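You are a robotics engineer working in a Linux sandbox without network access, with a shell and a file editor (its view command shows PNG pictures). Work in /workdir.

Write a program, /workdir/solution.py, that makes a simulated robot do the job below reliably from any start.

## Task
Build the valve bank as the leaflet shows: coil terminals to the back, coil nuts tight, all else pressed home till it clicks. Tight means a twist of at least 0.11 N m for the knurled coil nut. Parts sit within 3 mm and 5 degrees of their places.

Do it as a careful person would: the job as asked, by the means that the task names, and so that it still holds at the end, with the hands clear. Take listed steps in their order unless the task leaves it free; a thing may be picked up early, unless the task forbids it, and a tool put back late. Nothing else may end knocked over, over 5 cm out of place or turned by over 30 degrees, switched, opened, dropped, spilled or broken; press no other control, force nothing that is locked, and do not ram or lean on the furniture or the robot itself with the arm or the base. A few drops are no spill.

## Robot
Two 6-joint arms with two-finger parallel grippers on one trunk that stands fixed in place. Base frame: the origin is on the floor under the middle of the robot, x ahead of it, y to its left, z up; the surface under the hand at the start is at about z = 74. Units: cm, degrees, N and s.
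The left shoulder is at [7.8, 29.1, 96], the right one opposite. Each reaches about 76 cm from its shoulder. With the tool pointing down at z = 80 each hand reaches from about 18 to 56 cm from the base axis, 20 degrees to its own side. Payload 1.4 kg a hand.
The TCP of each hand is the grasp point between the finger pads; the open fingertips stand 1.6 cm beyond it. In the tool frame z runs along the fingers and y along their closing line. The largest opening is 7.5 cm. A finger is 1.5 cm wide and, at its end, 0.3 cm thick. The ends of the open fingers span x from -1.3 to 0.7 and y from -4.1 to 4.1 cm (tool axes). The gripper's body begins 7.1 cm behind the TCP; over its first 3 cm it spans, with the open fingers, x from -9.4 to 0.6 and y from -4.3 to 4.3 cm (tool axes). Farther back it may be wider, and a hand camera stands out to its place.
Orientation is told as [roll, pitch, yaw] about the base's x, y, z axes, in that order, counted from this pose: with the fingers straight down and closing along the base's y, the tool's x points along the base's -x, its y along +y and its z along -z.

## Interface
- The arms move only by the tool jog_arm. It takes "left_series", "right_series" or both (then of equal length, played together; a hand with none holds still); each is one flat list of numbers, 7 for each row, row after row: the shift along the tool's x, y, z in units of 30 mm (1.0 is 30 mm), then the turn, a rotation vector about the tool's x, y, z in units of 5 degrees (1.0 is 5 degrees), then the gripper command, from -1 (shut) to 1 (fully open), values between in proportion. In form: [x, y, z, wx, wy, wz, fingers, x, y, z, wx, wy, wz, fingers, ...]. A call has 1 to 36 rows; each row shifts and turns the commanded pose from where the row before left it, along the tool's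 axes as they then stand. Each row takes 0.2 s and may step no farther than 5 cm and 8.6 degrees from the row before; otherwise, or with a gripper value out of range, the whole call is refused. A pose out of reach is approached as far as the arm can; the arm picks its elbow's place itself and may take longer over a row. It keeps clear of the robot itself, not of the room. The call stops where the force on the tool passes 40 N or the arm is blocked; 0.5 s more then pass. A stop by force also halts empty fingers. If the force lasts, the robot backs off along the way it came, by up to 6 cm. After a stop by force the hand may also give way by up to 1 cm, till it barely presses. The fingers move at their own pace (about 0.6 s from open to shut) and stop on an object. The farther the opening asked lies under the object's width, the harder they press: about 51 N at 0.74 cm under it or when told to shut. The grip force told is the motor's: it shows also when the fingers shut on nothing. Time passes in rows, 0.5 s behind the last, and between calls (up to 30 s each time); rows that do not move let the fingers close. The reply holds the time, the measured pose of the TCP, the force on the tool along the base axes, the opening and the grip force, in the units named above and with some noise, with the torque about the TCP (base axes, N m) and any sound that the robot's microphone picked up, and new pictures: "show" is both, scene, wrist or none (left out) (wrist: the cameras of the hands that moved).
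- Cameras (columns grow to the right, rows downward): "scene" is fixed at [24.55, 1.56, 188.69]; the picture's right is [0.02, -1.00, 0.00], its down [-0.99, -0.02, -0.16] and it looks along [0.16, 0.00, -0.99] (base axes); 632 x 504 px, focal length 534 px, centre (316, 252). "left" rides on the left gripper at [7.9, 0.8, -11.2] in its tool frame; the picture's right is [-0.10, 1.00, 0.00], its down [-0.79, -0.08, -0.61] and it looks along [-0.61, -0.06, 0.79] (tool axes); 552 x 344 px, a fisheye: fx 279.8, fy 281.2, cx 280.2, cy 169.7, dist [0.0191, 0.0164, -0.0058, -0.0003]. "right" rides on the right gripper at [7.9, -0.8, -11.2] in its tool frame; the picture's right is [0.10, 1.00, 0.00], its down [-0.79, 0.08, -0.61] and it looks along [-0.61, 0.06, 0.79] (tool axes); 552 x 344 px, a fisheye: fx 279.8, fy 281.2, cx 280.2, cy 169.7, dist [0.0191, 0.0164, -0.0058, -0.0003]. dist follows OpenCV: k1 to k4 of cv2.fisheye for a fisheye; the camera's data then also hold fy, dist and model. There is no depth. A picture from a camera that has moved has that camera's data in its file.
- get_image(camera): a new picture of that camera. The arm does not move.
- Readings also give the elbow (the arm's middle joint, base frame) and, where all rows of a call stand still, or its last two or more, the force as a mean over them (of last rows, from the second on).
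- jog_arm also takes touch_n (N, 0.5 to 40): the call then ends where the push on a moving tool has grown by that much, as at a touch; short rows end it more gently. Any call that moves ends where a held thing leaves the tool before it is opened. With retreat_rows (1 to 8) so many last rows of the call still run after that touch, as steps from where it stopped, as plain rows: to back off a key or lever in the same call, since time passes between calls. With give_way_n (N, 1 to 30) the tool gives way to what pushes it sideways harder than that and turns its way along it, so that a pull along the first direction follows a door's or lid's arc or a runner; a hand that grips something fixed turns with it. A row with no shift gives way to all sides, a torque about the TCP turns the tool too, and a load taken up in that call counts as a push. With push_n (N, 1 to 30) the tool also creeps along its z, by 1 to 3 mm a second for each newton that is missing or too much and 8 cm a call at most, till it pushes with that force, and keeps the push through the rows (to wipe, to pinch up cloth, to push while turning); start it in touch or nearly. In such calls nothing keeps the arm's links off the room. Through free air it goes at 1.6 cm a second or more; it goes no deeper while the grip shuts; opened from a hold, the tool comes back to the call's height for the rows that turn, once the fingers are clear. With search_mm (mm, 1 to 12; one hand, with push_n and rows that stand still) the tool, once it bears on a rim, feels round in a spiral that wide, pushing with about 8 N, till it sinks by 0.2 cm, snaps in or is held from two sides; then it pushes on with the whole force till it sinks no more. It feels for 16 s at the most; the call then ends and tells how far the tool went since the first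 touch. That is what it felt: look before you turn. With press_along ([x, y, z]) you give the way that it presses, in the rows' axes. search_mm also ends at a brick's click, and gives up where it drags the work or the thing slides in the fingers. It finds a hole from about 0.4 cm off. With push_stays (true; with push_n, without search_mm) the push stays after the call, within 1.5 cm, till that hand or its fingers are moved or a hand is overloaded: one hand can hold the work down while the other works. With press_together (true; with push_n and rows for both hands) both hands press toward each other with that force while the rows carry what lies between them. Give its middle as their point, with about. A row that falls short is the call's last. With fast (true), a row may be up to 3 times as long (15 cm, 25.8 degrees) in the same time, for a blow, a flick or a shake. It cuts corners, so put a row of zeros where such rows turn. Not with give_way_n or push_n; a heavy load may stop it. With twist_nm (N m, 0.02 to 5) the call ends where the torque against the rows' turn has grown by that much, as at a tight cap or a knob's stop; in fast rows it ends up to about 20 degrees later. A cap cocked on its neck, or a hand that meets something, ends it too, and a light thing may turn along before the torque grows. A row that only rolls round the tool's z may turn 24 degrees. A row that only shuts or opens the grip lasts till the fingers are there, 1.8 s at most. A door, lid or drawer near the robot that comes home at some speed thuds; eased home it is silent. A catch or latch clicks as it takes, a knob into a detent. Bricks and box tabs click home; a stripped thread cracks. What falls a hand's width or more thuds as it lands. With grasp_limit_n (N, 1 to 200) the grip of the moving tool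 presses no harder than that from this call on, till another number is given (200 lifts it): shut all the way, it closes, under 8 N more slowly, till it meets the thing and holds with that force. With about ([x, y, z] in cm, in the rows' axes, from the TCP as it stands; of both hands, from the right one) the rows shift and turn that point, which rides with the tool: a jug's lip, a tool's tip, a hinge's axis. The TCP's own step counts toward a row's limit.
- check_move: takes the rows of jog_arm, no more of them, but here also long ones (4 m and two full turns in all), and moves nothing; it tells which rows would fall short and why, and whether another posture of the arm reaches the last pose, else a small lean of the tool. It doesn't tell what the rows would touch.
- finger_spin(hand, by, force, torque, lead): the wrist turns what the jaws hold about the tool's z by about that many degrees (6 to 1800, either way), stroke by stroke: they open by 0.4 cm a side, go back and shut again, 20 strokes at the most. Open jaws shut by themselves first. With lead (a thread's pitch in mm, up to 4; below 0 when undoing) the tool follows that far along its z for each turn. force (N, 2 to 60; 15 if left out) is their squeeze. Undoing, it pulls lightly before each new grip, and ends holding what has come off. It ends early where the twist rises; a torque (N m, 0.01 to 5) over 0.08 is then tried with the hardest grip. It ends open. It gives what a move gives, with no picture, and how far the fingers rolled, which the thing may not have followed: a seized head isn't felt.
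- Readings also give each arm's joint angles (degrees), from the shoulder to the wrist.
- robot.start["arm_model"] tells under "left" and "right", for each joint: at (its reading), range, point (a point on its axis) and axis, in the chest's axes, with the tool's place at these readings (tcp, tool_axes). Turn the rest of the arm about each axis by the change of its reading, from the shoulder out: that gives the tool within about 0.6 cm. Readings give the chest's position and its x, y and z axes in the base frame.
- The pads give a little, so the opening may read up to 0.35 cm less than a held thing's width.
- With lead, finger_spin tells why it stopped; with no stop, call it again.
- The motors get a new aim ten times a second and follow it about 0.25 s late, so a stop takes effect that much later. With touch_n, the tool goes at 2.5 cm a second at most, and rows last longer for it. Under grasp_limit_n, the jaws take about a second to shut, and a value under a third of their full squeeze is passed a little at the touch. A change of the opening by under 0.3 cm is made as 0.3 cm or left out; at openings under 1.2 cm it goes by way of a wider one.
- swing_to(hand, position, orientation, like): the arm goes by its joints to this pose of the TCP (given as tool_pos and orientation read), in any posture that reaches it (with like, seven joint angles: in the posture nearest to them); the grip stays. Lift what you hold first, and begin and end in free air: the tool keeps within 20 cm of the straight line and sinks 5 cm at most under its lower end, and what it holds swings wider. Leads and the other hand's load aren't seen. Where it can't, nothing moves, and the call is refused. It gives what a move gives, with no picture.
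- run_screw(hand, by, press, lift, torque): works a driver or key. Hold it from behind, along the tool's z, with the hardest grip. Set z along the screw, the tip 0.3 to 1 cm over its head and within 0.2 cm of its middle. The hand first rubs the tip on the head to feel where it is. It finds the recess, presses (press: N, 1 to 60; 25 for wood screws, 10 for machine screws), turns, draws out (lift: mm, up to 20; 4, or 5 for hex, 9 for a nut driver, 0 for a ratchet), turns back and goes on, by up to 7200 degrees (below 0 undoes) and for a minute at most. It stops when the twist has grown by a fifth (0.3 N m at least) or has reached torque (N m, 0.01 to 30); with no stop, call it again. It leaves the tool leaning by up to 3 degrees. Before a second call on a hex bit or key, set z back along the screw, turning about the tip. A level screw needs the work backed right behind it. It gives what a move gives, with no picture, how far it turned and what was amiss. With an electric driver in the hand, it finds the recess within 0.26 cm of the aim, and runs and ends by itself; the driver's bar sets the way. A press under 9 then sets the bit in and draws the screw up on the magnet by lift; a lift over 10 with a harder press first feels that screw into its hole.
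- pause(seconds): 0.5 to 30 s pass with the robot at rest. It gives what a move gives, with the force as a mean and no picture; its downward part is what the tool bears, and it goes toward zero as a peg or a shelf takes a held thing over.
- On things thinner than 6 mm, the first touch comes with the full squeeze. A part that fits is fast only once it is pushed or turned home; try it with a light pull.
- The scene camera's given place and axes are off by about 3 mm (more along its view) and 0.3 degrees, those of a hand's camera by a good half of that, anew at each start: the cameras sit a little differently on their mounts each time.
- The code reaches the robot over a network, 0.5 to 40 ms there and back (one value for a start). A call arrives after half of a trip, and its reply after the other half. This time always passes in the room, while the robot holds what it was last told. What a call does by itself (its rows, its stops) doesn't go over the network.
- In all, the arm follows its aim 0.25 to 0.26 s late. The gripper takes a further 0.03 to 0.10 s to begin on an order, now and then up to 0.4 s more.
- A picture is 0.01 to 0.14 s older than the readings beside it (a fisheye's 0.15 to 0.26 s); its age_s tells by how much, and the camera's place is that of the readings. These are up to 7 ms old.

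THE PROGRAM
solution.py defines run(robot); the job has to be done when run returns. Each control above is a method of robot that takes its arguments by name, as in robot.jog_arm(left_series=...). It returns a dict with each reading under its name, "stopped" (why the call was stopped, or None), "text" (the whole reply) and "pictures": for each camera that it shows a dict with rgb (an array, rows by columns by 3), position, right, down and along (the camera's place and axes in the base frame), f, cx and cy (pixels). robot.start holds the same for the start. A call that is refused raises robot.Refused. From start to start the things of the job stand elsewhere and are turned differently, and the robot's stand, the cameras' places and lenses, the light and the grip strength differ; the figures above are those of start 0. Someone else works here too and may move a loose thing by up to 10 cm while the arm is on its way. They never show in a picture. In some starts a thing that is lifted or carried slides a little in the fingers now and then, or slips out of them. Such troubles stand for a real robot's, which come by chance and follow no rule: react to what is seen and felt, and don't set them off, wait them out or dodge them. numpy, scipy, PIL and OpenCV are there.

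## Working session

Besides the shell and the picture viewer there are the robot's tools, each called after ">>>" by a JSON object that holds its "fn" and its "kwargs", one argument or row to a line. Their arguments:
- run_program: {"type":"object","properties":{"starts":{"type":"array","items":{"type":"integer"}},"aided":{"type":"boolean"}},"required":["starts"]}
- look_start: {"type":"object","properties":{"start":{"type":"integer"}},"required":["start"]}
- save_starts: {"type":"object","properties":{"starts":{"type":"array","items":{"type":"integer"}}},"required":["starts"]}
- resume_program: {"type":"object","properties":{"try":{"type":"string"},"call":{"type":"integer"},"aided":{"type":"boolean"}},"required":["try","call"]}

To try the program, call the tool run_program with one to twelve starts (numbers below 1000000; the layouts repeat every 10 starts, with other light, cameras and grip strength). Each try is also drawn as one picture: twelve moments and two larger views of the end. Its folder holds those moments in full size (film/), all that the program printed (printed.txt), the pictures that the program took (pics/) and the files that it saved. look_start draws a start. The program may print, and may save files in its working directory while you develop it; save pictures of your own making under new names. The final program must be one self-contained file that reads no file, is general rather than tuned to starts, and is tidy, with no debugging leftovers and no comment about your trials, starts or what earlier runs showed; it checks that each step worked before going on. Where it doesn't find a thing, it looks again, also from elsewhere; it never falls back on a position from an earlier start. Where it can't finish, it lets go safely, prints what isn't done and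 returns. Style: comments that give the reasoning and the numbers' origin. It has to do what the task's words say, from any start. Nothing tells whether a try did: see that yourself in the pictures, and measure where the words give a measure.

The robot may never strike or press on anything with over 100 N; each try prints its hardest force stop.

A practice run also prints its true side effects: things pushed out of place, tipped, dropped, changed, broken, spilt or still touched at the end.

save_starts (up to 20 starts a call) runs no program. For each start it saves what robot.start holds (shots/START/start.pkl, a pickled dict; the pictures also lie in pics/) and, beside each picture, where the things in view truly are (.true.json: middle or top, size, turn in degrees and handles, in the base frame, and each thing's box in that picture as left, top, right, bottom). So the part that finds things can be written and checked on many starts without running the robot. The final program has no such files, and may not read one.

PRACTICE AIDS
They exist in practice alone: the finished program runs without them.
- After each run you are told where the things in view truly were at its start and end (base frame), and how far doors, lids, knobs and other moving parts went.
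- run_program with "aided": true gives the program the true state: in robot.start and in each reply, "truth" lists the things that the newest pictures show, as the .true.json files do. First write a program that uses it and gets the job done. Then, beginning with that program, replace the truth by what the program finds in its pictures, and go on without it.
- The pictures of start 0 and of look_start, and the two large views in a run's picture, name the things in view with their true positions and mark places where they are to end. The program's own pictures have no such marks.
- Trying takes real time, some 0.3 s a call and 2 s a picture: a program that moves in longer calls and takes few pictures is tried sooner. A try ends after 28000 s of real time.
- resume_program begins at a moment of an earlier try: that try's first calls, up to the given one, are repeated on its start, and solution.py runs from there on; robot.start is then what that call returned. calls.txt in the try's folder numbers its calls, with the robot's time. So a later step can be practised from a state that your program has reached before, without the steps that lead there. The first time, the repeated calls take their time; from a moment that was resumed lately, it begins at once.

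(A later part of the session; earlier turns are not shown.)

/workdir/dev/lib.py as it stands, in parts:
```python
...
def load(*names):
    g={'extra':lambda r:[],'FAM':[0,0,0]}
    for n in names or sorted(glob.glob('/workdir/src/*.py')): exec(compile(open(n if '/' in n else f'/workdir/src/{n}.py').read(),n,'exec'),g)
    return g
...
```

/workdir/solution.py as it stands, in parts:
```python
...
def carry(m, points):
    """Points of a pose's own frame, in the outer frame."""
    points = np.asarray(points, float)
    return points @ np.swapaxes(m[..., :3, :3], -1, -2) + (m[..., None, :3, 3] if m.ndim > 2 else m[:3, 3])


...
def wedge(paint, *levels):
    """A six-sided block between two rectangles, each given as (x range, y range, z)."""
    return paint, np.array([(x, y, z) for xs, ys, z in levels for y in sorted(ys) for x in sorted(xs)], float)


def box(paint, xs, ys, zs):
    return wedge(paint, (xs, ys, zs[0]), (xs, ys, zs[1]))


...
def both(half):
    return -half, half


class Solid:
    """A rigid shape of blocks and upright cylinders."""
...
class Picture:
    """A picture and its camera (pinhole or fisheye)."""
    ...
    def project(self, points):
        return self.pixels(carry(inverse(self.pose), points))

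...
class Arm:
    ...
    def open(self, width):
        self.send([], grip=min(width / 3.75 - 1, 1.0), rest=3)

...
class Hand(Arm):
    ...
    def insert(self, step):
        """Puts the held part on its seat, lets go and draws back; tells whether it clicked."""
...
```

```bash
cd /workdir; sed -n 1,300p src/h_hand.py
```

```text
# ---------------------------------------------------------------- the hands
LOOSE = spread(0.3, 0.3, 0.02, 0.2, 0.2, 6)             # how far a part at rest may be from where it is thought
SEATED = spread(0.05, 0.05, 0.04, 1.0, 0.5, 0.7)
EXACT = spread(0.01, 0.01, 0.01, 0.03, 0.03, 0.03)
FINGERTIP = np.array([0.2, 0, 1.6])
PITCH = 0.125                                           # cm that a nut sinks in a turn, as the pictures show


def resting(kind, place, level):
    """The pose at rest on this level that is nearest to a measured one."""
    down = -place[2, :3]
    if kind.round:
        place = place @ spin(EZ, np.degrees(np.arctan2(down[1], down[0])))
    rest = kind.rests[kind.rest_of(place)]
    twist = place[:3, :3] @ rest[:3, :3].T
    yaw = np.degrees(np.arctan2(twist[1, 0] - twist[0, 1], twist[0, 0] + twist[1, 1]))
    return shift(*carry(place, kind.solid.middle)[:2], level) @ spin(EZ, yaw) @ rest


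def tip_poses(spot, roll=0):
    """Tool poses, by lean and ROUND yaw, whose fingertips reach down to a spot."""
    tools = spin(EZ, ROUND) @ DOWN @ spin(EY, -np.arange(-20.0, 61 if roll else 51, 5))[:, None] @ spin(EZ, roll) @ shift(-FINGERTIP)
    tools[..., :3, 3] += spot - np.multiply.outer(lowest_tip(tools), EZ)
    return tools


class Hand(Arm):
    """An arm that knows the bench and what it holds."""

    def __init__(self, robot, side):
        super().__init__(robot, side)
        self.bench, self.thing, self.calibrated = None, None, False
        self.held, self.pinch, self.clarity = None, None, 0.0       # the part's pose and gripped point in the tool

    def own_shapes(self):
        """What of the hand and its load can hide things from its camera."""
        load = [(self.thing.kind.solid, self.tool @ self.held)] if self.thing else []
        return [(finger_shape(self.width), self.tool), (RAIL, self.tool)] + load

    def check_load(self):
        if self.thing and self.width < 0.3:
            self.bench.loose.remove(self.thing)
            self.thing = None
            raise Snag("the part slipped out of the fingers")

    def prices(self, space, tools, width, gap_):
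        """Space.price for any array of tool poses."""
        flat = tools.reshape(-1, 4, 4)
        return space.price(self, flat, np.full(len(flat), width), np.full(len(flat), gap_)).reshape(tools.shape[:-2])

    # -- going about

    def route(self, goal, opening, margin):
        """Joint postures up from here, and over and down to a goal posture, as low over the bench as is safe."""
        things = self.bench.things(self.thing) if self.bench else []
        # Whatever someone else may have moved is no higher than a standing valve.
        heights = np.maximum(widened(height_map(things), margin + 0.4) + margin, TABLE + TIP + 0.5)
        points = np.vstack([HAND_BODY, *finger_points(np.eye(4), np.array([self.width, opening or self.width]), 0.0)]
                           + ([carry(self.held, self.thing.kind.solid.points[::5]) + [0, 0, 1]] if self.thing else []))

        def above(q):
            tool = self.true_pose(q)
            ups = shift(np.outer(np.arange(0, 0.99 - min(headroom(heights, carry(tool, points)), 0)), EZ)) @ tool
            column = self.joints_for(ups)[1:]
            return np.vstack([q, column[np.cumprod(self.room(column) > -2).astype(bool)]])

        up, down = above(self.q), above(goal)[::-1]
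        over = np.linspace(up[-1], down[0], int(np.abs(down[0] - up[-1]).max() / 4) + 2)
        # Where the straight way in the joints is too low, the shoulder lifts the whole arm over it.
        lifts = np.arange(0, 70, 1.5)
        low = headroom(heights, carry(self.true_pose(over[:, None] - lifts[:, None] * np.eye(6)[1]), points)) < -0.3
        need = (low * (lifts + 1.5)).max(axis=1)
        over[:, 1] -= np.minimum(np.maximum.accumulate(need), np.maximum.accumulate(need[::-1])[::-1])
        return np.vstack([up[2::2], over[:1]]), np.vstack([over[1:], down[1::2], goal])

    def travel(self, goal, opening=None, margin=1.6):
        """Goes to a tool pose or posture. Friction alone can trip the force stop, so a stop is tried again."""
        goal = goal if goal.ndim == 1 else self.joints_for(goal)
        if self.room(goal) < -5:
            raise Snag("out of reach")
        for tries in range(3):
            up, onward = self.route(goal, opening, margin + tries)
            self.follow(up, 2.0 / (1 + tries))
            if not self.halted:
                self.follow(onward, 3.5 / (1 + tries), grip=None if opening is None else opening / 3.75 - 1)
            self.check_load()
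            if not self.halted:
                return
        raise Snag("the arm was stopped on its way")

    def hover(self, tool, height, opening):
        """Goes so high above a tool pose, or as much higher as the opened fingers need to be clear of everything."""
        points = finger_points(shift(0, 0, height) @ tool, np.array([opening]), 0.0)[0]
        short = -headroom(widened(height_map(self.bench.things()), 0.8) + 0.5, points)
        self.travel(self.raised(tool, height + max(short, 0)), opening)

    def rise(self, height):
        self.follow(self.line(self.raised(self.true_pose(self.q), height)), 1.5 if height > 0 else 0.8, rest=2 * (height < 0))

    def park(self):
        goal = PARK * [self.outward, 1, 1, 1, 1, 1]
        if np.abs(self.q - goal).max() > 6:
            self.travel(goal, margin=3.0)

    def view(self, centre, height, yaw, lean):
        """A picture of a spot from above, turned by yaw from the way that the arm reaches out."""
        facing = np.degrees(np.arctan2(*(centre - self.base)[1::-1]))
        # For a far spot the hand first leans more, up to 35 degrees, and then stays back.
        steps = np.arange(40.0)
        tools = shift(centre + height * EZ) @ spin(EZ, facing + yaw) @ shift(-8, 0, 0) @ DOWN @ spin(EY, -np.minimum(lean + 4 * steps, 35))
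        nearer = self.joints_for(shift(np.outer(np.maximum(steps - 6, 0), unit((self.base - centre) * [1, 1, 0]))) @ tools)
        self.travel(nearer[np.argmax((self.room(nearer) > 8) & (nearer[:, 2] > 45))], 7.5, 3.0)
        return self.look()

    def calibrate(self):
        """Looks at its own fingers and at the manifold from three sides, which fixes most of the arm's unknowns."""
        for height, yaw, lean in ((14, 0, 10), (12, 45, 25), (12, -45, 20)):
            picture = self.view(self.bench.manifold.pose[:3, 3] + [0, 8 * self.outward, 0], height, yaw, lean)
            self.observe(picture, self.own_shapes()[:1], self.own_shapes()[1:], self.tool[:3, 3], 9 * EXACT, carried=True)
            self.calibrated |= self.see_bank(picture)
        if not self.calibrated:
            raise Snag("the hand camera does not find the manifold")

    # -- looking

    def others(self, *but):
        return shapes(self.bench.things(self.thing, *but)) + self.own_shapes()

    def see_bank(self, picture):
        manifold = self.bench.manifold
        # The fit turns about the piece of the manifold that is nearest to the hand.
        centre = carry(manifold.pose, [0, np.clip(carry(inverse(manifold.pose), self.tool[:3, 3])[1], -15, 15), DECK])
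        return self.observe(picture, shapes([manifold]), self.others(manifold), centre, EXACT, least=0.45) is not None

    def see_seat(self, picture, step):
        """The motion from where a step's seat should be to where the picture shows it, or None."""
        seen, hosts = self.see_bank(picture), [host.thing for host in step.hosts]
        fit = hosts and self.observe(picture, shapes(hosts), self.others(*hosts), hosts[0].pose[:3, 3], SEATED)
        return fit.motion if fit else np.eye(4) if seen else None

    def see_fitted(self, picture, step):
        """How far a part lies off its seat (cm and degrees), or None if it is not there."""
        motion = self.see_seat(picture, step)
        if motion is None:
            return None
        # An empty seat mimics up to 0.42 of a nut's outline, and 0.35 of another small part's.
        best = (0.55 if step.kind.bold else 0.45 if step.kind is NUT_KIND else 0.38) + 0.08 * (not step.thing), None
        for high in np.arange(0, min(step.depth, 1.3) + 0.1, 0.4):
            place = motion @ shift(0, 0, high) @ step.seat
            fit = Fit(picture, [(step.kind.solid, place)], self.others(step.thing), place[:3, 3], spread(0.07, 0.07, 0.2, 2, 2, 3), 4, 2)
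            if fit.share > best[0] and fit.count > 20:
                best = fit.share, gap(motion @ step.seat if step.hosts else step.seat, fit.motion @ place)
                log('      fitted',step.name,high,fit.share,fit.count,best[1]); self.fits.append(fit) #DEBUG
        return best[1]

    def see_tilt(self, picture, step, things):
        """Degrees by which a valve and the things on it lean; 0 if they do not show clearly."""
        self.see_bank(picture)
        best = 0.5, 0.0
        for tilt in step.seat @ spin(EX, np.array([0.0, 3, -3])) @ inverse(step.seat):
            group = [(solid, tilt @ place) for solid, place in shapes(things)]
            fit = Fit(picture, group, self.others(*things), step.seat[:3, 3], spread(0.05, 0.05, 0.05, 2, 0.5, 0.7), 4, 3)
            best = max(best, (fit.share, norm(turn_of(fit.motion @ tilt)[:2])))
        say('    tilt',step.name,best[0],best[1],[x[1:] for x in truths(self.reply,things[0].middle,1.5) if 'bank valve' in x[0]]) #DEBUG
        return best[1]

    def see_twist(self, picture, coil, motion):
        """Degrees by which a coil stands turned on its tube; 0 if it does not show clearly."""
        place = motion @ coil.seat
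        fit = Fit(picture, [(coil.kind.solid, place)], self.others(coil.thing), place[:3, 3], spread(0.08, 0.08, 0.05, 1, 1, 3), 4, 2)
        return gap(coil.seat, fit.motion @ place)[5] * (fit.share > 0.5)

    def see_loose(self, picture, thing, reach):
        """Finds a part anew within reach of where it was; tells whether it is there."""
        kind, others = thing.kind, self.others(thing)
        level, starts = underside(kind, thing.pose), [(thing.pose, np.zeros(3), 0.45 if reach else 0.33)]
        finder = Finder(picture, others, self.bench.covers)
        place = finder.identify(thing, reach, level)[0] if reach else None
        if place is not None:
            if kind is STOPPER:
                thing.vague = finder.two_faced(kind, place) and (thing.vague or place[:3, 2] @ thing.pose[:3, 2] < 0.7)
            guess = (carry(place, kind.solid.middle) - thing.middle) * [1, 1, 0]
            log('      find',kind.name,guess,np.argmax(-kind.downs@place[2,:3])) #DEBUG
            # A part that lies about where it was thought serves as a landmark for the arm.
            found = (shift(-guess) @ place, guess, 0.38) if norm(guess) < 1.2 else (place, guess * 1e-6, 0.38)
            # Seen from low down, colours may mislead; then the outline is sought where the part was.
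            starts.insert(0, found)
        for place, guess, least in starts:
            fit = self.observe(picture, [(kind.solid, place)], others, carry(place, kind.solid.middle), LOOSE, guess, least=least)
            if fit is not None:
                thing.pose = resting(kind, fit.motion @ place, level)
                return True
        return False

    def sight(self, picture, thing):
        """As see_loose within 2 cm, with the manifold as a landmark if it is near."""
        if norm(thing.middle - self.bench.manifold.middle) < 25:
            self.see_bank(picture)
        return self.see_loose(picture, thing, 2.0)

    def see_held(self, picture, slack, slides=(0.0, 0.6, 1.2, 1.8, -0.5), may_swing=True):
        """Measures how the part lies in the fingers, also if it has slid or swung; slack is in the bench's axes."""
        self.check_load()
        kind, place, centre = self.thing.kind, self.tool @ self.held, carry(self.tool, self.pinch)
        others, closing = self.others()[:-1], self.tool[:3, 1]
        # Seen end on, a round part shows only its place; a fit would pass off any error in that as a swing.
        may_swing &= not kind.round or abs(place[:3, 2] @ unit(centre - picture.pose[:3, 3])) < 0.9
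        # The pads leave it free only to slide along them and to turn about the closing line.
        pads = np.linalg.inv(spread(9, 0.04, 9, 0.5, 20 if may_swing else 0.8, 0.5 if self.width > 1 else 5, axes=self.tool))
        down, best = unit(np.cross(closing, np.cross(closing, EZ))), (0.0, None, 0.0)
        # As a rule some 0.8 of a valve's or the plate's outline shows, but only 0.55 of a small or shiny part's.
        least = 0.5 if kind.bold else 0.3
        for swing, slide in itertools.product((0, 12, -12, 25, -25) if may_swing else (0,), slides):
            start = pose(turn(swing * closing), centre + slide * down) @ shift(-centre) @ place
            doubt = slack + (spread(0.15, 0.15, 0.3, 4, 4, 4) if swing or slide else 0)
            fit = Fit(picture, [(kind.solid, start)], others, centre, np.linalg.inv(np.linalg.inv(doubt) + pads), 8, 2)
            # A change has to match clearly better than no change.
            merit = fit.share * fit.count / (fit.count + 20) - 0.08 * bool(swing or slide) - 0.005 * abs(swing)
            if merit > best[0]:
                best = merit, fit.motion @ start, fit.share
                log('      held',swing,slide,round(fit.share,2),fit.count,gap(place,best[1])); self.fits.append(fit) #DEBUG
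            if best[2] > max(0.78 * self.clarity, least):
                break
        if best[2] > least:
            self.held, self.clarity = inverse(self.tool) @ best[1], max(best[2], 0.5)
        return best[2] > least

    def see_collar(self, picture):
        """Tells whether a nut's collar, which has to face down, is on the side that was thought; it shows best in the fingers."""
        fits = [Fit(picture, [(NUT_KIND.solid, self.tool @ held)], self.others()[:-1], carry(self.tool, self.pinch),
                    spread(0.15, 0.04, 0.2, 0.5, 3, 0.5, axes=self.tool), 8, 2) for held in (self.held, self.held @ OVER[NUT_KIND])]
        log('      collar',fits[0].share,fits[1].share) #DEBUG
        return fits[1].share < max(fits[0].share + 0.05, 0.4)

    # -- picking up and setting down

    def grasp(self, thing, tool, point, width, gap_):
        """From above the part: goes down round a point of it, looks once more, shuts, and measures the hold.

        Tells whether it holds the part as planned.
        """
        level, offset = underside(thing.kind, thing.pose), inverse(thing.pose) @ tool
        pinch, before = carry(inverse(tool), point), thing.middle
        self.open(width + 2 * gap_)
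        self.follow(self.line(self.raised(tool, 3.0)), 2.0)
        if not self.see_loose(self.look(), thing, 0):
            raise Snag("the part is not where it was")
        goal = shift(thing.middle - before) @ tool
        self.poise(self.raised(goal, 3.0), pinch, 0, 0.6, 0.3 * gap_ + 0.05, 3)
        self.rise(goal[2, 3] + 0.5 - self.tool[2, 3])
        # Where the fingertips come close to the bench, they go on till they touch it, which tells the height best.
        air = finger_points(goal, np.array([width]), gap_, False)[..., 2].min() - level
        touched = air < 0.3
        self.poise(goal, pinch, *((0.5, 0.45) if touched else (0, 0.2)), 0.14, 3)
        if touched:
            self.lower(self.tool[2, 3] - goal[2, 3] + air + 0.8, pinch)
            self.relax()
        low = finger_points(self.tool, np.array([self.width]), 0.0, False)[..., 2].min()
        log('      touch',touched,air,low-level) #DEBUG
        miss = gap(goal, self.tool)
        if miss[2] > 0.6 or norm(miss[:2]) > 0.7:
            log('    landed',miss) #DEBUG
            raise Snag("a finger has landed on something")
        self.shut()
        log('    grasp',thing.kind.name,'width',self.width,width,self.reply[self.side+'_finger_force'],gap(self.tool,goal)) #DEBUG
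        # The pads give 0.15 cm at most; the next size of any part is a fifth more or less.
        if not width - 0.3 < self.width < 1.15 * width:
            self.open(max(self.width, width) + 2 * gap_)
            raise Snag("the fingers missed the part")
        held = inverse(shift(0, 0, level - low if touched and low - level < 0.5 else 0) @ self.tool) @ thing.pose
        # Shutting squares the part to the pads and centres it between them.
        centre, closing = carry(held @ inverse(thing.pose), point + thing.middle - before), (held @ offset)[:3, 1]
        self.thing, self.pinch, self.clarity = thing, centre * [1, 0, 1], 0.5
        self.held = pose(turn(np.degrees(np.cross(closing, EY))), self.pinch) @ shift(-centre) @ held
        picture = self.look()
        # The known height tells the distance along a steep line of sight; a level one tells the height better itself.
        height = (0.04 if touched else 0.15) + 0.3 * (1 + unit(point - picture.pose[:3, 3])[2]) ** 2
        self.see_held(picture, spread(0.3, 0.3, height, 1.5, 1.5, 5), (0.0, 0.35, -0.35), not thing.kind.round)
        if thing.kind is NUT_KIND and not self.see_collar(picture):
            thing.pose = resting(NUT_KIND, self.tool @ self.held @ OVER[NUT_KIND], level)
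            self.let_go(gap_)
        return self.thing is not None

    def let_go(self, gap_):
        self.relax()
        self.open(self.width + 0.1 + 2 * gap_)
        self.thing = None

    def set_down(self, place, tool, gap_):
        """Puts the part on a place, with the hand about at this tool pose."""
        thing = self.thing
        if thing.kind.round:
            roll = inverse(place) @ tool @ self.held
            place = place @ spin(EZ, np.degrees(np.arctan2(roll[1, 0] - roll[0, 1], roll[0, 0] + roll[1, 1])))
        self.travel(self.raised(place @ inverse(self.held), 2.5))
        self.see_held(self.look(), spread(0.08, 0.08, 0.3, 3, 3, 3))
        goal = place @ inverse(self.held)
        if headroom(height_map(self.bench.things(thing)), carry(goal, HAND_BODY)) < 0.1:
```

```bash
cd /workdir; sed -n 300,600p src/h_hand.py
```

```text
        if headroom(height_map(self.bench.things(thing)), carry(goal, HAND_BODY)) < 0.1:
            raise Snag("the part has swung in the fingers")
        self.poise(goal, self.pinch, 0.8, 0.6, 0.4, 4)
        self.lower(self.tool[2, 3] - goal[2, 3] + 1.0, self.pinch)
        self.check_load()
        thing.pose = resting(thing.kind, self.tool @ self.held, TABLE)
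        self.let_go(gap_)

    def put_away(self):
        """Sets the part down at a free spot, however it lies in the fingers."""
        kind, others = self.thing.kind, self.bench.things(self.thing)
        rests = np.vstack([alike(kind, rest) for rest in kind.rests])
        spots = shift(self.bench.free_spots(self.thing, 6))
        places = spots[:, None, None] @ spin(EZ, ROUND)[:, None] @ rests
        tools = places @ inverse(self.held)
        # Fingertips that stand out below the part leave it a little way to fall.
        fall = np.maximum(TABLE + 0.1 + np.abs(tools[..., 2, 1]) * (self.width / 2 + 1) - lowest_tip(tools), 0)
        tools[..., 2, 3] += fall
        prices = self.prices(Space(others, TABLE), tools, self.width, 0.7) + 10 * fall + 20 * np.abs(tools[..., 2, 1])
        prices += 8 * (np.arange(len(rests)) >= len(rests) * kind.usual / len(kind.rests))
        best = np.unravel_index(prices.argmin(), prices.shape)
        self.set_down(shift(0, 0, fall[best]) @ places[best], tools[best], 0.7)

    def drag_pose(self, space, thing, way):
        """The price and pose for moving a part along a way with the shut fingers, and how hard they are to bear down."""
        kind, heights, ahead, level = thing.kind, height_map([thing]), unit(way), underside(thing.kind, thing.pose)
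        centre, height = np.r_[CORNER + CELL * np.array(ndimage.center_of_mass(heights - TABLE)), level], heights.max() - level
        # The fingers come down behind the part, with their flat edge or either back toward it. Best they lean along
        # the way, as a rake does; leaning across it they get less far, since the wrist gives.
        leans, rolls = np.arange(-57.5, 58, 5), DOWN @ spin(EZ, np.array([180.0, 90, 270]))
        beside = np.vstack([spin(EX, leans)[:, None] @ rolls, spin(EY, leans[leans > 0])[:, None] @ rolls]).reshape(-1, 4, 4)
        # The tips go down to the bench or, which needs less reach, only 0.45 cm below the part's far edge.
        beside, tips = np.tile(beside, (2, 1, 1)), np.repeat([0.1, height - 0.45], len(beside))
        dearer = 5 * np.abs(beside[:, 1, 2]) + 3 * (tips > 0.1)
        beside = spin(EZ, np.degrees(np.arctan2(ahead[1], ahead[0]))) @ beside
        beside[:, 2, 3] = level + tips - finger_points(beside, np.zeros(len(beside)), 0.0)[..., 2].min(axis=1)
        # Their middle line passes behind the part's middle, at half its height or 0.8 cm.
        along = (level + np.maximum(min(height / 2, 0.8), tips) - beside[:, 2, 3]) / beside[:, 2, 2]
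        beside[:, :2, 3] = centre[:2] - along[:, None] * beside[:, :2, 2]
        backs = shift(-np.outer(np.arange(1, 9, 0.2), ahead))[:, None] @ beside
        touch = headroom(widened(heights, 0.4), finger_points(backs.reshape(-1, 4, 4), np.zeros(len(beside) * len(backs)), 0.0)) < 0
        beside = backs[np.argmin(touch.reshape(len(backs), -1), axis=0), np.arange(len(beside))]
        # A drag by the top needs the least reach, but the tips often slip, and a small part may tip over.
        atop = np.vstack([tip_poses(centre - min(0.35 * kind.solid.radius, 0.6) * ahead, roll) for roll in (0, 60, -60, 90, -90)])
        atop = atop.reshape(-1, 4, 4)
        atop[:, 2, 3] -= headroom(widened(heights, 0.2), finger_points(atop, np.zeros(len(atop)), 0.0))
        tools = np.vstack([beside, atop])
        prices = self.prices(space, np.array([shift(share * way) @ tools for share in np.linspace(0, 1, 5)]), 0.0, 0.0).max(axis=0)
        prices += self.bench.shunned(tools) + np.r_[dearer, np.full(len(atop), 10 if kind is PLATE else 16)]
        return prices.min(), tools[prices.argmin()], 1.5 if prices.argmin() < len(beside) else 6.0

    def drag(self, thing, goal, way, force):
        """Slides a part along a way with the shut fingertips, which bear down with so many N."""
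        before = thing.middle
        self.hover(goal, 3.0, 1.5)
        self.see_loose(self.look(), thing, 0)
        goal = shift(thing.middle - before) @ goal
        self.shut()
        self.poise(goal, FINGERTIP, 1.0, 0.5, 0.15, 10)
        self.lower(self.tool[2, 3] - goal[2, 3] + 0.9, FINGERTIP)
        log('    drag',way,force,gap(goal,self.tool),self.reply[self.side+'_ft_force']) #DEBUG
        self.bench.failed.append(goal)
        self.follow(self.line(shift(way) @ self.true_pose(self.q)), 0.6, push=force, rest=2)
        log('    dragged',gap(goal,self.tool),self.reply[self.side+'_ft_force'],self.halted) #DEBUG
        self.relax()
        self.rise(3.0)

    # -- fitting

    def way_in(self, space, step):
        """The pose, and the gap to open by, at which the part as it is really held is best put on its seat."""
        seats, best = alike(step.kind, step.start), (np.inf, None, None)
        tools = seats @ inverse(self.held)
        # If the fingertips land up to 0.4 cm before the part is home, a push on its top does the rest.
        tools = shift(np.outer(np.clip(step.support + 0.1 - lowest_tip(tools), 0, 0.4), EZ)) @ tools
        for gap_, extra_price in ((0.6, 0), (0.35, 3), (0.15, 8)):
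            prices = self.prices(space, tools, self.width, gap_) + extra_price
            prices = np.minimum(swept(prices, step.run), prices + 20)
            if prices.min() < best[0]:
                best = prices.min(), seats[prices.argmin()], gap_
        if best[0] == np.inf:
            raise Snag("the part sits askew in the fingers")
        return best[1:]

    def offer(self, step, beyond):
        """Lines the part up just above its seat, or so many cm beyond it as the camera looks, and lowers it.

        Gives the seat as last seen and the gap to open by.
        """
        space = Space(self.bench.things(self.thing), step.support, step.lift)
        start, gap_ = self.way_in(space, step)
        entry = shift(0, 0, step.lift)
        hover = self.over(entry @ start @ inverse(self.held), self.held[:3, 3], 2.3)
        if norm(gap(self.tool, hover)[:3]) > 2.5 or norm(gap(self.tool, hover)[3:]) > 10:
            self.travel(hover)
        motion, sure = np.eye(4), False
        for k in range(6):
            picture, before = self.look(), self.held
            seen = self.see_seat(picture, step)
            motion = motion if seen is None else seen
            sure = self.see_held(picture, spread(0.05, 0.05, 0.3, 2, 2, 2)) and (sure or seen is not None)
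            if norm(gap(before, self.held) / [1, 1, 1, 15, 15, 15]) > 0.35:
                gap_ = self.way_in(space, step)[1]
            aside = shift(beyond * unit((start[:3, 3] - picture.pose[:3, 3]) * [1, 1, 0]))
            goal, tip = aside @ entry @ motion @ start @ inverse(self.held), self.held[:3, 3]
            if not self.poise(goal, tip, 0.65, 0.35, 0.07 if k < 2 else 0.1, 10 if step.kind.round else 0.8) and (sure or k):
                break
        if not sure:
            raise Snag("the part or its seat is not in sight")
        log('    entry',k,gap(entry@motion@start,self.tool@self.held)) #DEBUG
        self.lower(self.tool[2, 3] - goal[2, 3] + 1.2, tip)
        self.check_load()
        return motion @ step.seat, gap_

    def arc(self, axis, tool, angles):
        """Joint postures that swing a tool pose round a vertical axis, as far as the arm can follow."""
        path = self.joints_for(shift(axis) @ spin(EZ, angles) @ shift(-axis) @ tool)
        return path[np.cumprod(self.room(path) > -1).astype(bool)]

    def twist(self, axis, angle, **options):
        """Turns what it grips clockwise, by the angle at most; tells how far it got."""
        before, path = self.tool, self.arc(axis, self.tool, np.linspace(0, -angle, int(angle / 7) + 2)[1:])
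        # While the hand holds something fixed, a nearly straight elbow swings to and fro by degrees.
        path = path[np.cumprod(path[:, 2] > min(33, self.q[2] - 3)).astype(bool)]
        if len(path):
            self.follow(path, **options)
        return -gap(before, self.tool)[5]

    def catch(self, step, seat):
        """Starts a nut on its thread, which takes it within a quarter turn; a light pull then tells whether it has."""
        tip = self.held[:3, 3]
        self.press(tip, (3, 5))
        self.twist(seat[:3, 3], 100, push=4, rest=2)
        self.relax()
        # A nut that has just caught stands 0.4 cm proud or more, whatever the loaded arm reads.
        before = max(carry(self.tool, tip)[2], seat[2, 3] + 0.4)
        self.send(self.paced([self.pressing(-3, tip)]), rest=1)
        log('      pull',self.q[2],carry(self.tool, tip)[2]-before,gap(seat,self.tool@self.held),self.reply[self.side+'_ft_force']) #DEBUG
        return carry(self.tool, tip)[2] - before < 0.45

    def enter(self, step, seat):
        """Presses a part into its seat, feeling round for it if need be; tells whether it is in."""
        def inside(least=np.clip(step.depth / 2 - 0.25, 0, 0.7)):
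            self.check_load()
            return self.clicked() or step.depth - (self.tool @ self.held - seat)[2, 3] > least

        tip = self.held[:3, 3]
        self.press(tip, (4, 8))
        if not inside():
            self.send([], rest=6, push_n=8, search_mm=4, press_along=(-self.tool[2, :3]).tolist())
            log('      search',carry(self.tool,tip)-seat[:3,3],self.reply['time']) #DEBUG
        if inside() or step.depth == PIN:
            self.press(tip, (8, 12) if step.kind is COIL_KIND else (12, 16, 20, 24))
        if inside() and not self.clicked():
            # The part may have slid up the fingers rather than into its seat.
            self.relax()
            self.see_held(self.look(), spread(0.05, 0.05, 0.2, 2, 2, 2), (0.0, -0.5, -1.0))
        # A valve that rides on its pins would fall over once it is let go.
        return inside(0.45) if step.depth == PIN else inside()

    def insert(self, step):
        """Puts the held part on its seat, lets go and draws back; tells whether it clicked."""
        thing, kind, self.heard = self.thing, step.kind, ""
        # One camera tells distance worst, to some 1.5 mm, so further tries are made nearer and farther.
        for beyond in (0, -0.14, 0.14, -0.28, 0.28):
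            seat, gap_ = self.offer(step, beyond)
            home = self.catch(step, seat) if kind is NUT_KIND else self.enter(step, seat)
            say('    pressed',step.name,home,self.clicked(),gap(seat, self.tool @ self.held)) #DEBUG
            if home:
                break
            self.relax()
            self.rise(2.0)
        else:
            raise Snag("the part does not find its seat")
        self.let_go(gap_)
        thing.pose, step.thing = step.seat, thing
        self.bench.loose.remove(thing)
        self.bench.built.append(thing)
        self.rise(np.clip(carry(step.start, kind.solid.middle * 2)[2] + 0.8 - lowest_tip(self.tool), 2.0, 3.5))
        return self.clicked() and kind is not NUT_KIND

    def tap_pose(self, step):
        """The price and pose for pushing a part home with the shut fingertips, and their point that bears on it."""
        top = (-0.2, 0, BODY) if step.kind in VALVES else (-1.15 * (step.kind is COIL_KIND), 0, 2 * step.kind.solid.middle[2])
        spot = carry(step.seat, top)
        tools = tip_poses(spot + 0.1 * EZ).reshape(-1, 4, 4)
        # Leaning fingers bear with their lower edge, which goes on the part's middle.
        leans = np.degrees(np.arcsin(-tools[:, 2, 0]))
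        edges = FINGERTIP * EZ + np.outer(np.clip(leans / 15, -0.45, 0.45), EX)
        tools[:, :2, 3] += (spot - carry(tools, edges[:, None])[:, 0])[:, :2]
        # At a lean of 10 degrees the tips are right under the wrist, so the push is straightest and can be hardest.
        prices = self.prices(Space(self.bench.things(), spot[2]), tools, 0.0, 0.0) + np.abs(leans - 10) / 5 + self.bench.shunned(tools)
        return prices.min(), tools[prices.argmin()], edges[prices.argmin()]

    def tap(self, step):
        """Pushes a part that stands proud home; tells whether it clicked."""
        (_, tool, edge), self.heard = self.tap_pose(step), ""
        say('    tap',self.side,_,'lean',np.degrees(np.arcsin(-tool[2,0])),'yaw',np.degrees(np.arctan2(-tool[0,1],tool[1,1]))) #DEBUG
        self.travel(self.over(tool, edge, 3.5), 2.5)
        motion = self.see_seat(self.look(), step)
        goal = shift(0, 0, min(step.depth, 1.0)) @ (tool if motion is None else motion @ tool)
        self.shut()
        if self.width < 0.3:
            self.poise(goal, edge, 0.7, 0.5, 0.1, 10)
            self.lower(self.tool[2, 3] - goal[2, 3] + 1.5, edge)
        # Fingers that have caught something, or have landed far too high, would only knock the part over.
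        if self.width < 0.3 and self.tool[2, 3] - goal[2, 3] < 1.0:
            self.press(edge, (5, 10, 15) if step.kind is COIL_KIND else (5, 10, 15, 20, 24, 28))
        else:
            self.open(2.5)
        self.relax()
        self.rise(3.0)
        self.open(4.5)
        self.bench.failed += [tool] * (not self.clicked())
        return self.clicked()

    def stroke_pose(self, step):
        """The price, starting pose and angle of the best stroke that turns a nut."""
        # The fingertips stay 0.35 cm above the coil, which leaves them 0.85 cm of the nut.
        tools = tip_poses(step.seat[:3, 3] + 0.35 * EZ)
        prices = self.prices(Space(self.bench.things(step.thing), step.support), tools, 2.05, 0.9)
        prices = np.array([swept(prices, count) + 60 / count for count in range(2, 12)])
        count, lean, yaw = np.unravel_index(prices.argmin(), prices.shape)
        return prices.min(), tools[lean, yaw], 15.0 * (count + 2)

    def square(self, nut):
        """Turns the coil under a nut straight, by gripping its flanks."""
        coil = nut.hosts[1]
        tools = coil.seat @ tip_poses(1.1 * EZ)[:, [0, len(ROUND) // 2]]
        prices = self.prices(Space(self.bench.things(coil.thing, nut.thing), coil.seat[2, 3]), tools, 2.14, 0.7)
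        if prices.min() < 12:
            tool = tools[np.unravel_index(prices.argmin(), prices.shape)]
            self.travel(self.over(tool, FINGERTIP, 3.5), 3.7)
            for height in (2.0, 0.0):
                motion = self.see_seat(self.look(), nut)
                goal = tool if motion is None else shift(carry(motion, coil.seat[:3, 3]) - coil.seat[:3, 3]) @ tool
                self.poise(goal, FINGERTIP, height, 0.35, 0.12, 0.7)
            self.shut(25)
            log('    squared',prices.min(),gap(goal,self.tool),self.width) #DEBUG
            self.relax()
            self.open(3.7)
            self.rise(3.5)

    def tighten(self, step, high):
        """Runs a nut down stroke by stroke and pulls it tight.

        Even a few N against the tube lever its valve over. So each grip is lined up with care and kept light,
        until the nut is nearly down; from then on a stroke ends at a twist well above the 0.11 N m asked.
        """
        _, start, span = self.stroke_pose(step)
        say('    stroke',_,span,np.degrees(np.arcsin(-start[2,0])),np.degrees(np.arctan2(-start[0,1],start[1,1]))) #DEBUG
        self.travel(self.over(start, FINGERTIP, 2.0), 3.8)
        motion, misses, stops, squared = np.eye(4), 0, 0, 0
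        for _ in range(int(3600 / span) + 9):
            step.thing.pose, picture = shift(0, 0, high) @ step.seat, self.look()
            seen = self.see_seat(picture, step)
            motion = motion if seen is None else seen
            # The coil creeps round meanwhile, and the last pull turns it up to 2 degrees more, clockwise.
            if high < 0.2: log('    twist',self.see_twist(picture, step.hosts[1], motion),[x[2] for x in truths(self.reply,step.hosts[1].thing.middle,1.5) if 'plug-on' in x[0]]) #DEBUG
            if high < 0.2 and squared < 3 and abs(self.see_twist(picture, step.hosts[1], motion) - 0.7) > 2.4 + squared:
                self.square(step)
                self.travel(self.over(start, FINGERTIP, 2.0), 3.8)
                stops, squared = 0, squared + 1
                continue
            axis = carry(motion, step.seat[:3, 3])
            goal = shift(axis - step.seat[:3, 3] + max(high - 0.25, 0) * EZ) @ start
            self.poise(shift(0, 0, 0.08) @ goal, FINGERTIP, 0, 0.2, 0.16, 10)
            turned, last, self.heard = 0.0, high < 0.02, ""
            e0=gap(goal,self.tool) #DEBUG
            if -0.2 < self.tool[2, 3] - goal[2, 3] < 0.4 and norm(gap(self.tool, goal)[:2]) < 0.5:
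                self.shut(200 if last else 12)
            if 1.7 < self.width < 2.2:
                w0=self.width #DEBUG
                turned = self.twist(axis, span, push=1.5, **({"twist_nm": 0.25} if last else {}))
                stops = stops + 1 if "torque" in self.halted and (turned < 15 or not stops) else int("torque" in self.halted)
                high = max(high - turned / 360 * PITCH * (self.width > 1.7), 0)
            misses = misses + 1 if self.width < 1.7 or self.width > 2.2 else 0
            log('    stroke',round(high,2),e0[:3],'turned',turned,'z',self.tool[2,3]-goal[2,3],self.width,stops,self.heard,[x[1:] for x in truths(self.reply,axis,2) if 'nut' in x[0]]) #DEBUG
            self.relax()
            self.open(3.8)
            if stops >= 2 or misses >= 3 or "pop" in self.heard:
                break
            # The open fingers go back a little higher, so that they clear the coil.
            back = np.linspace(-turned, 0, int(abs(turned) / 7) + 2)
            self.follow(self.arc(axis, self.over(goal, FINGERTIP, 0.6), back))
        step.thing.pose = step.seat
        self.rise(2.0)
        if stops < 2:
            raise Snag("the nut does not come tight")
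```

```bash
cd /workdir; cat > dev/ov.py <<'EOF'
import sys,pickle,cv2,numpy as np,glob
sys.path.insert(0,'/workdir')
import solution as S
ims=[]
for run in sys.argv[1:]:
    d=glob.glob('/workdir/runs/'+run)[0]
    r=[x for x in pickle.load(open(d+'/rec.pkl','rb')) if x['tag']=='survey'][0]
    rgb=cv2.imdecode(np.frombuffer(r['pic']['rgb'],np.uint8),1)
    P=S.Picture({**r['pic'],'rgb':rgb})
    L=dict(pickle.load(open(d+'/map.pkl','rb')))['leaflet']
    sol=S.Solid(S.wedge("paper", ((0, 0.4), S.both(20.8), 0), ((15.0, 15.4), S.both(20.8), 26.2)),S.box("paper",(0,15.4),S.both(20.8),(0,0.3)),S.wedge("paper",((0,15.4),S.both(0.2),0),((8,8.4),S.both(0.2),14)))
    px=P.project(S.carry(L,sol.points))
    x0,y0=np.maximum(px.min(0)-25,0).astype(int); x1,y1=np.minimum(px.max(0)+25,[632,504]).astype(int)
    s=2.5
    im=cv2.resize(np.ascontiguousarray(rgb[y0:y1,x0:x1,::-1]),None,fx=s,fy=s,interpolation=cv2.INTER_CUBIC)
    for p in px: cv2.circle(im,tuple(np.rint((p-[x0,y0]+.5)*s).astype(int).tolist()),1,(0,0,255),-1)
    ims.append(cv2.copyMakeBorder(im,0,max(0,600-im.shape[0]),0,0,0)[:600])
    print(L[:3,3])
cv2.imwrite('/workdir/v/m.png',np.hstack(ims))
EOF
python3 dev/ov.py 033_start28 033_start49 033_start23
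```

```text
[ 68.05 -21.94  74.  ]
[ 69.44 -19.4   74.  ]
[69.6   5.12 74.  ]
```

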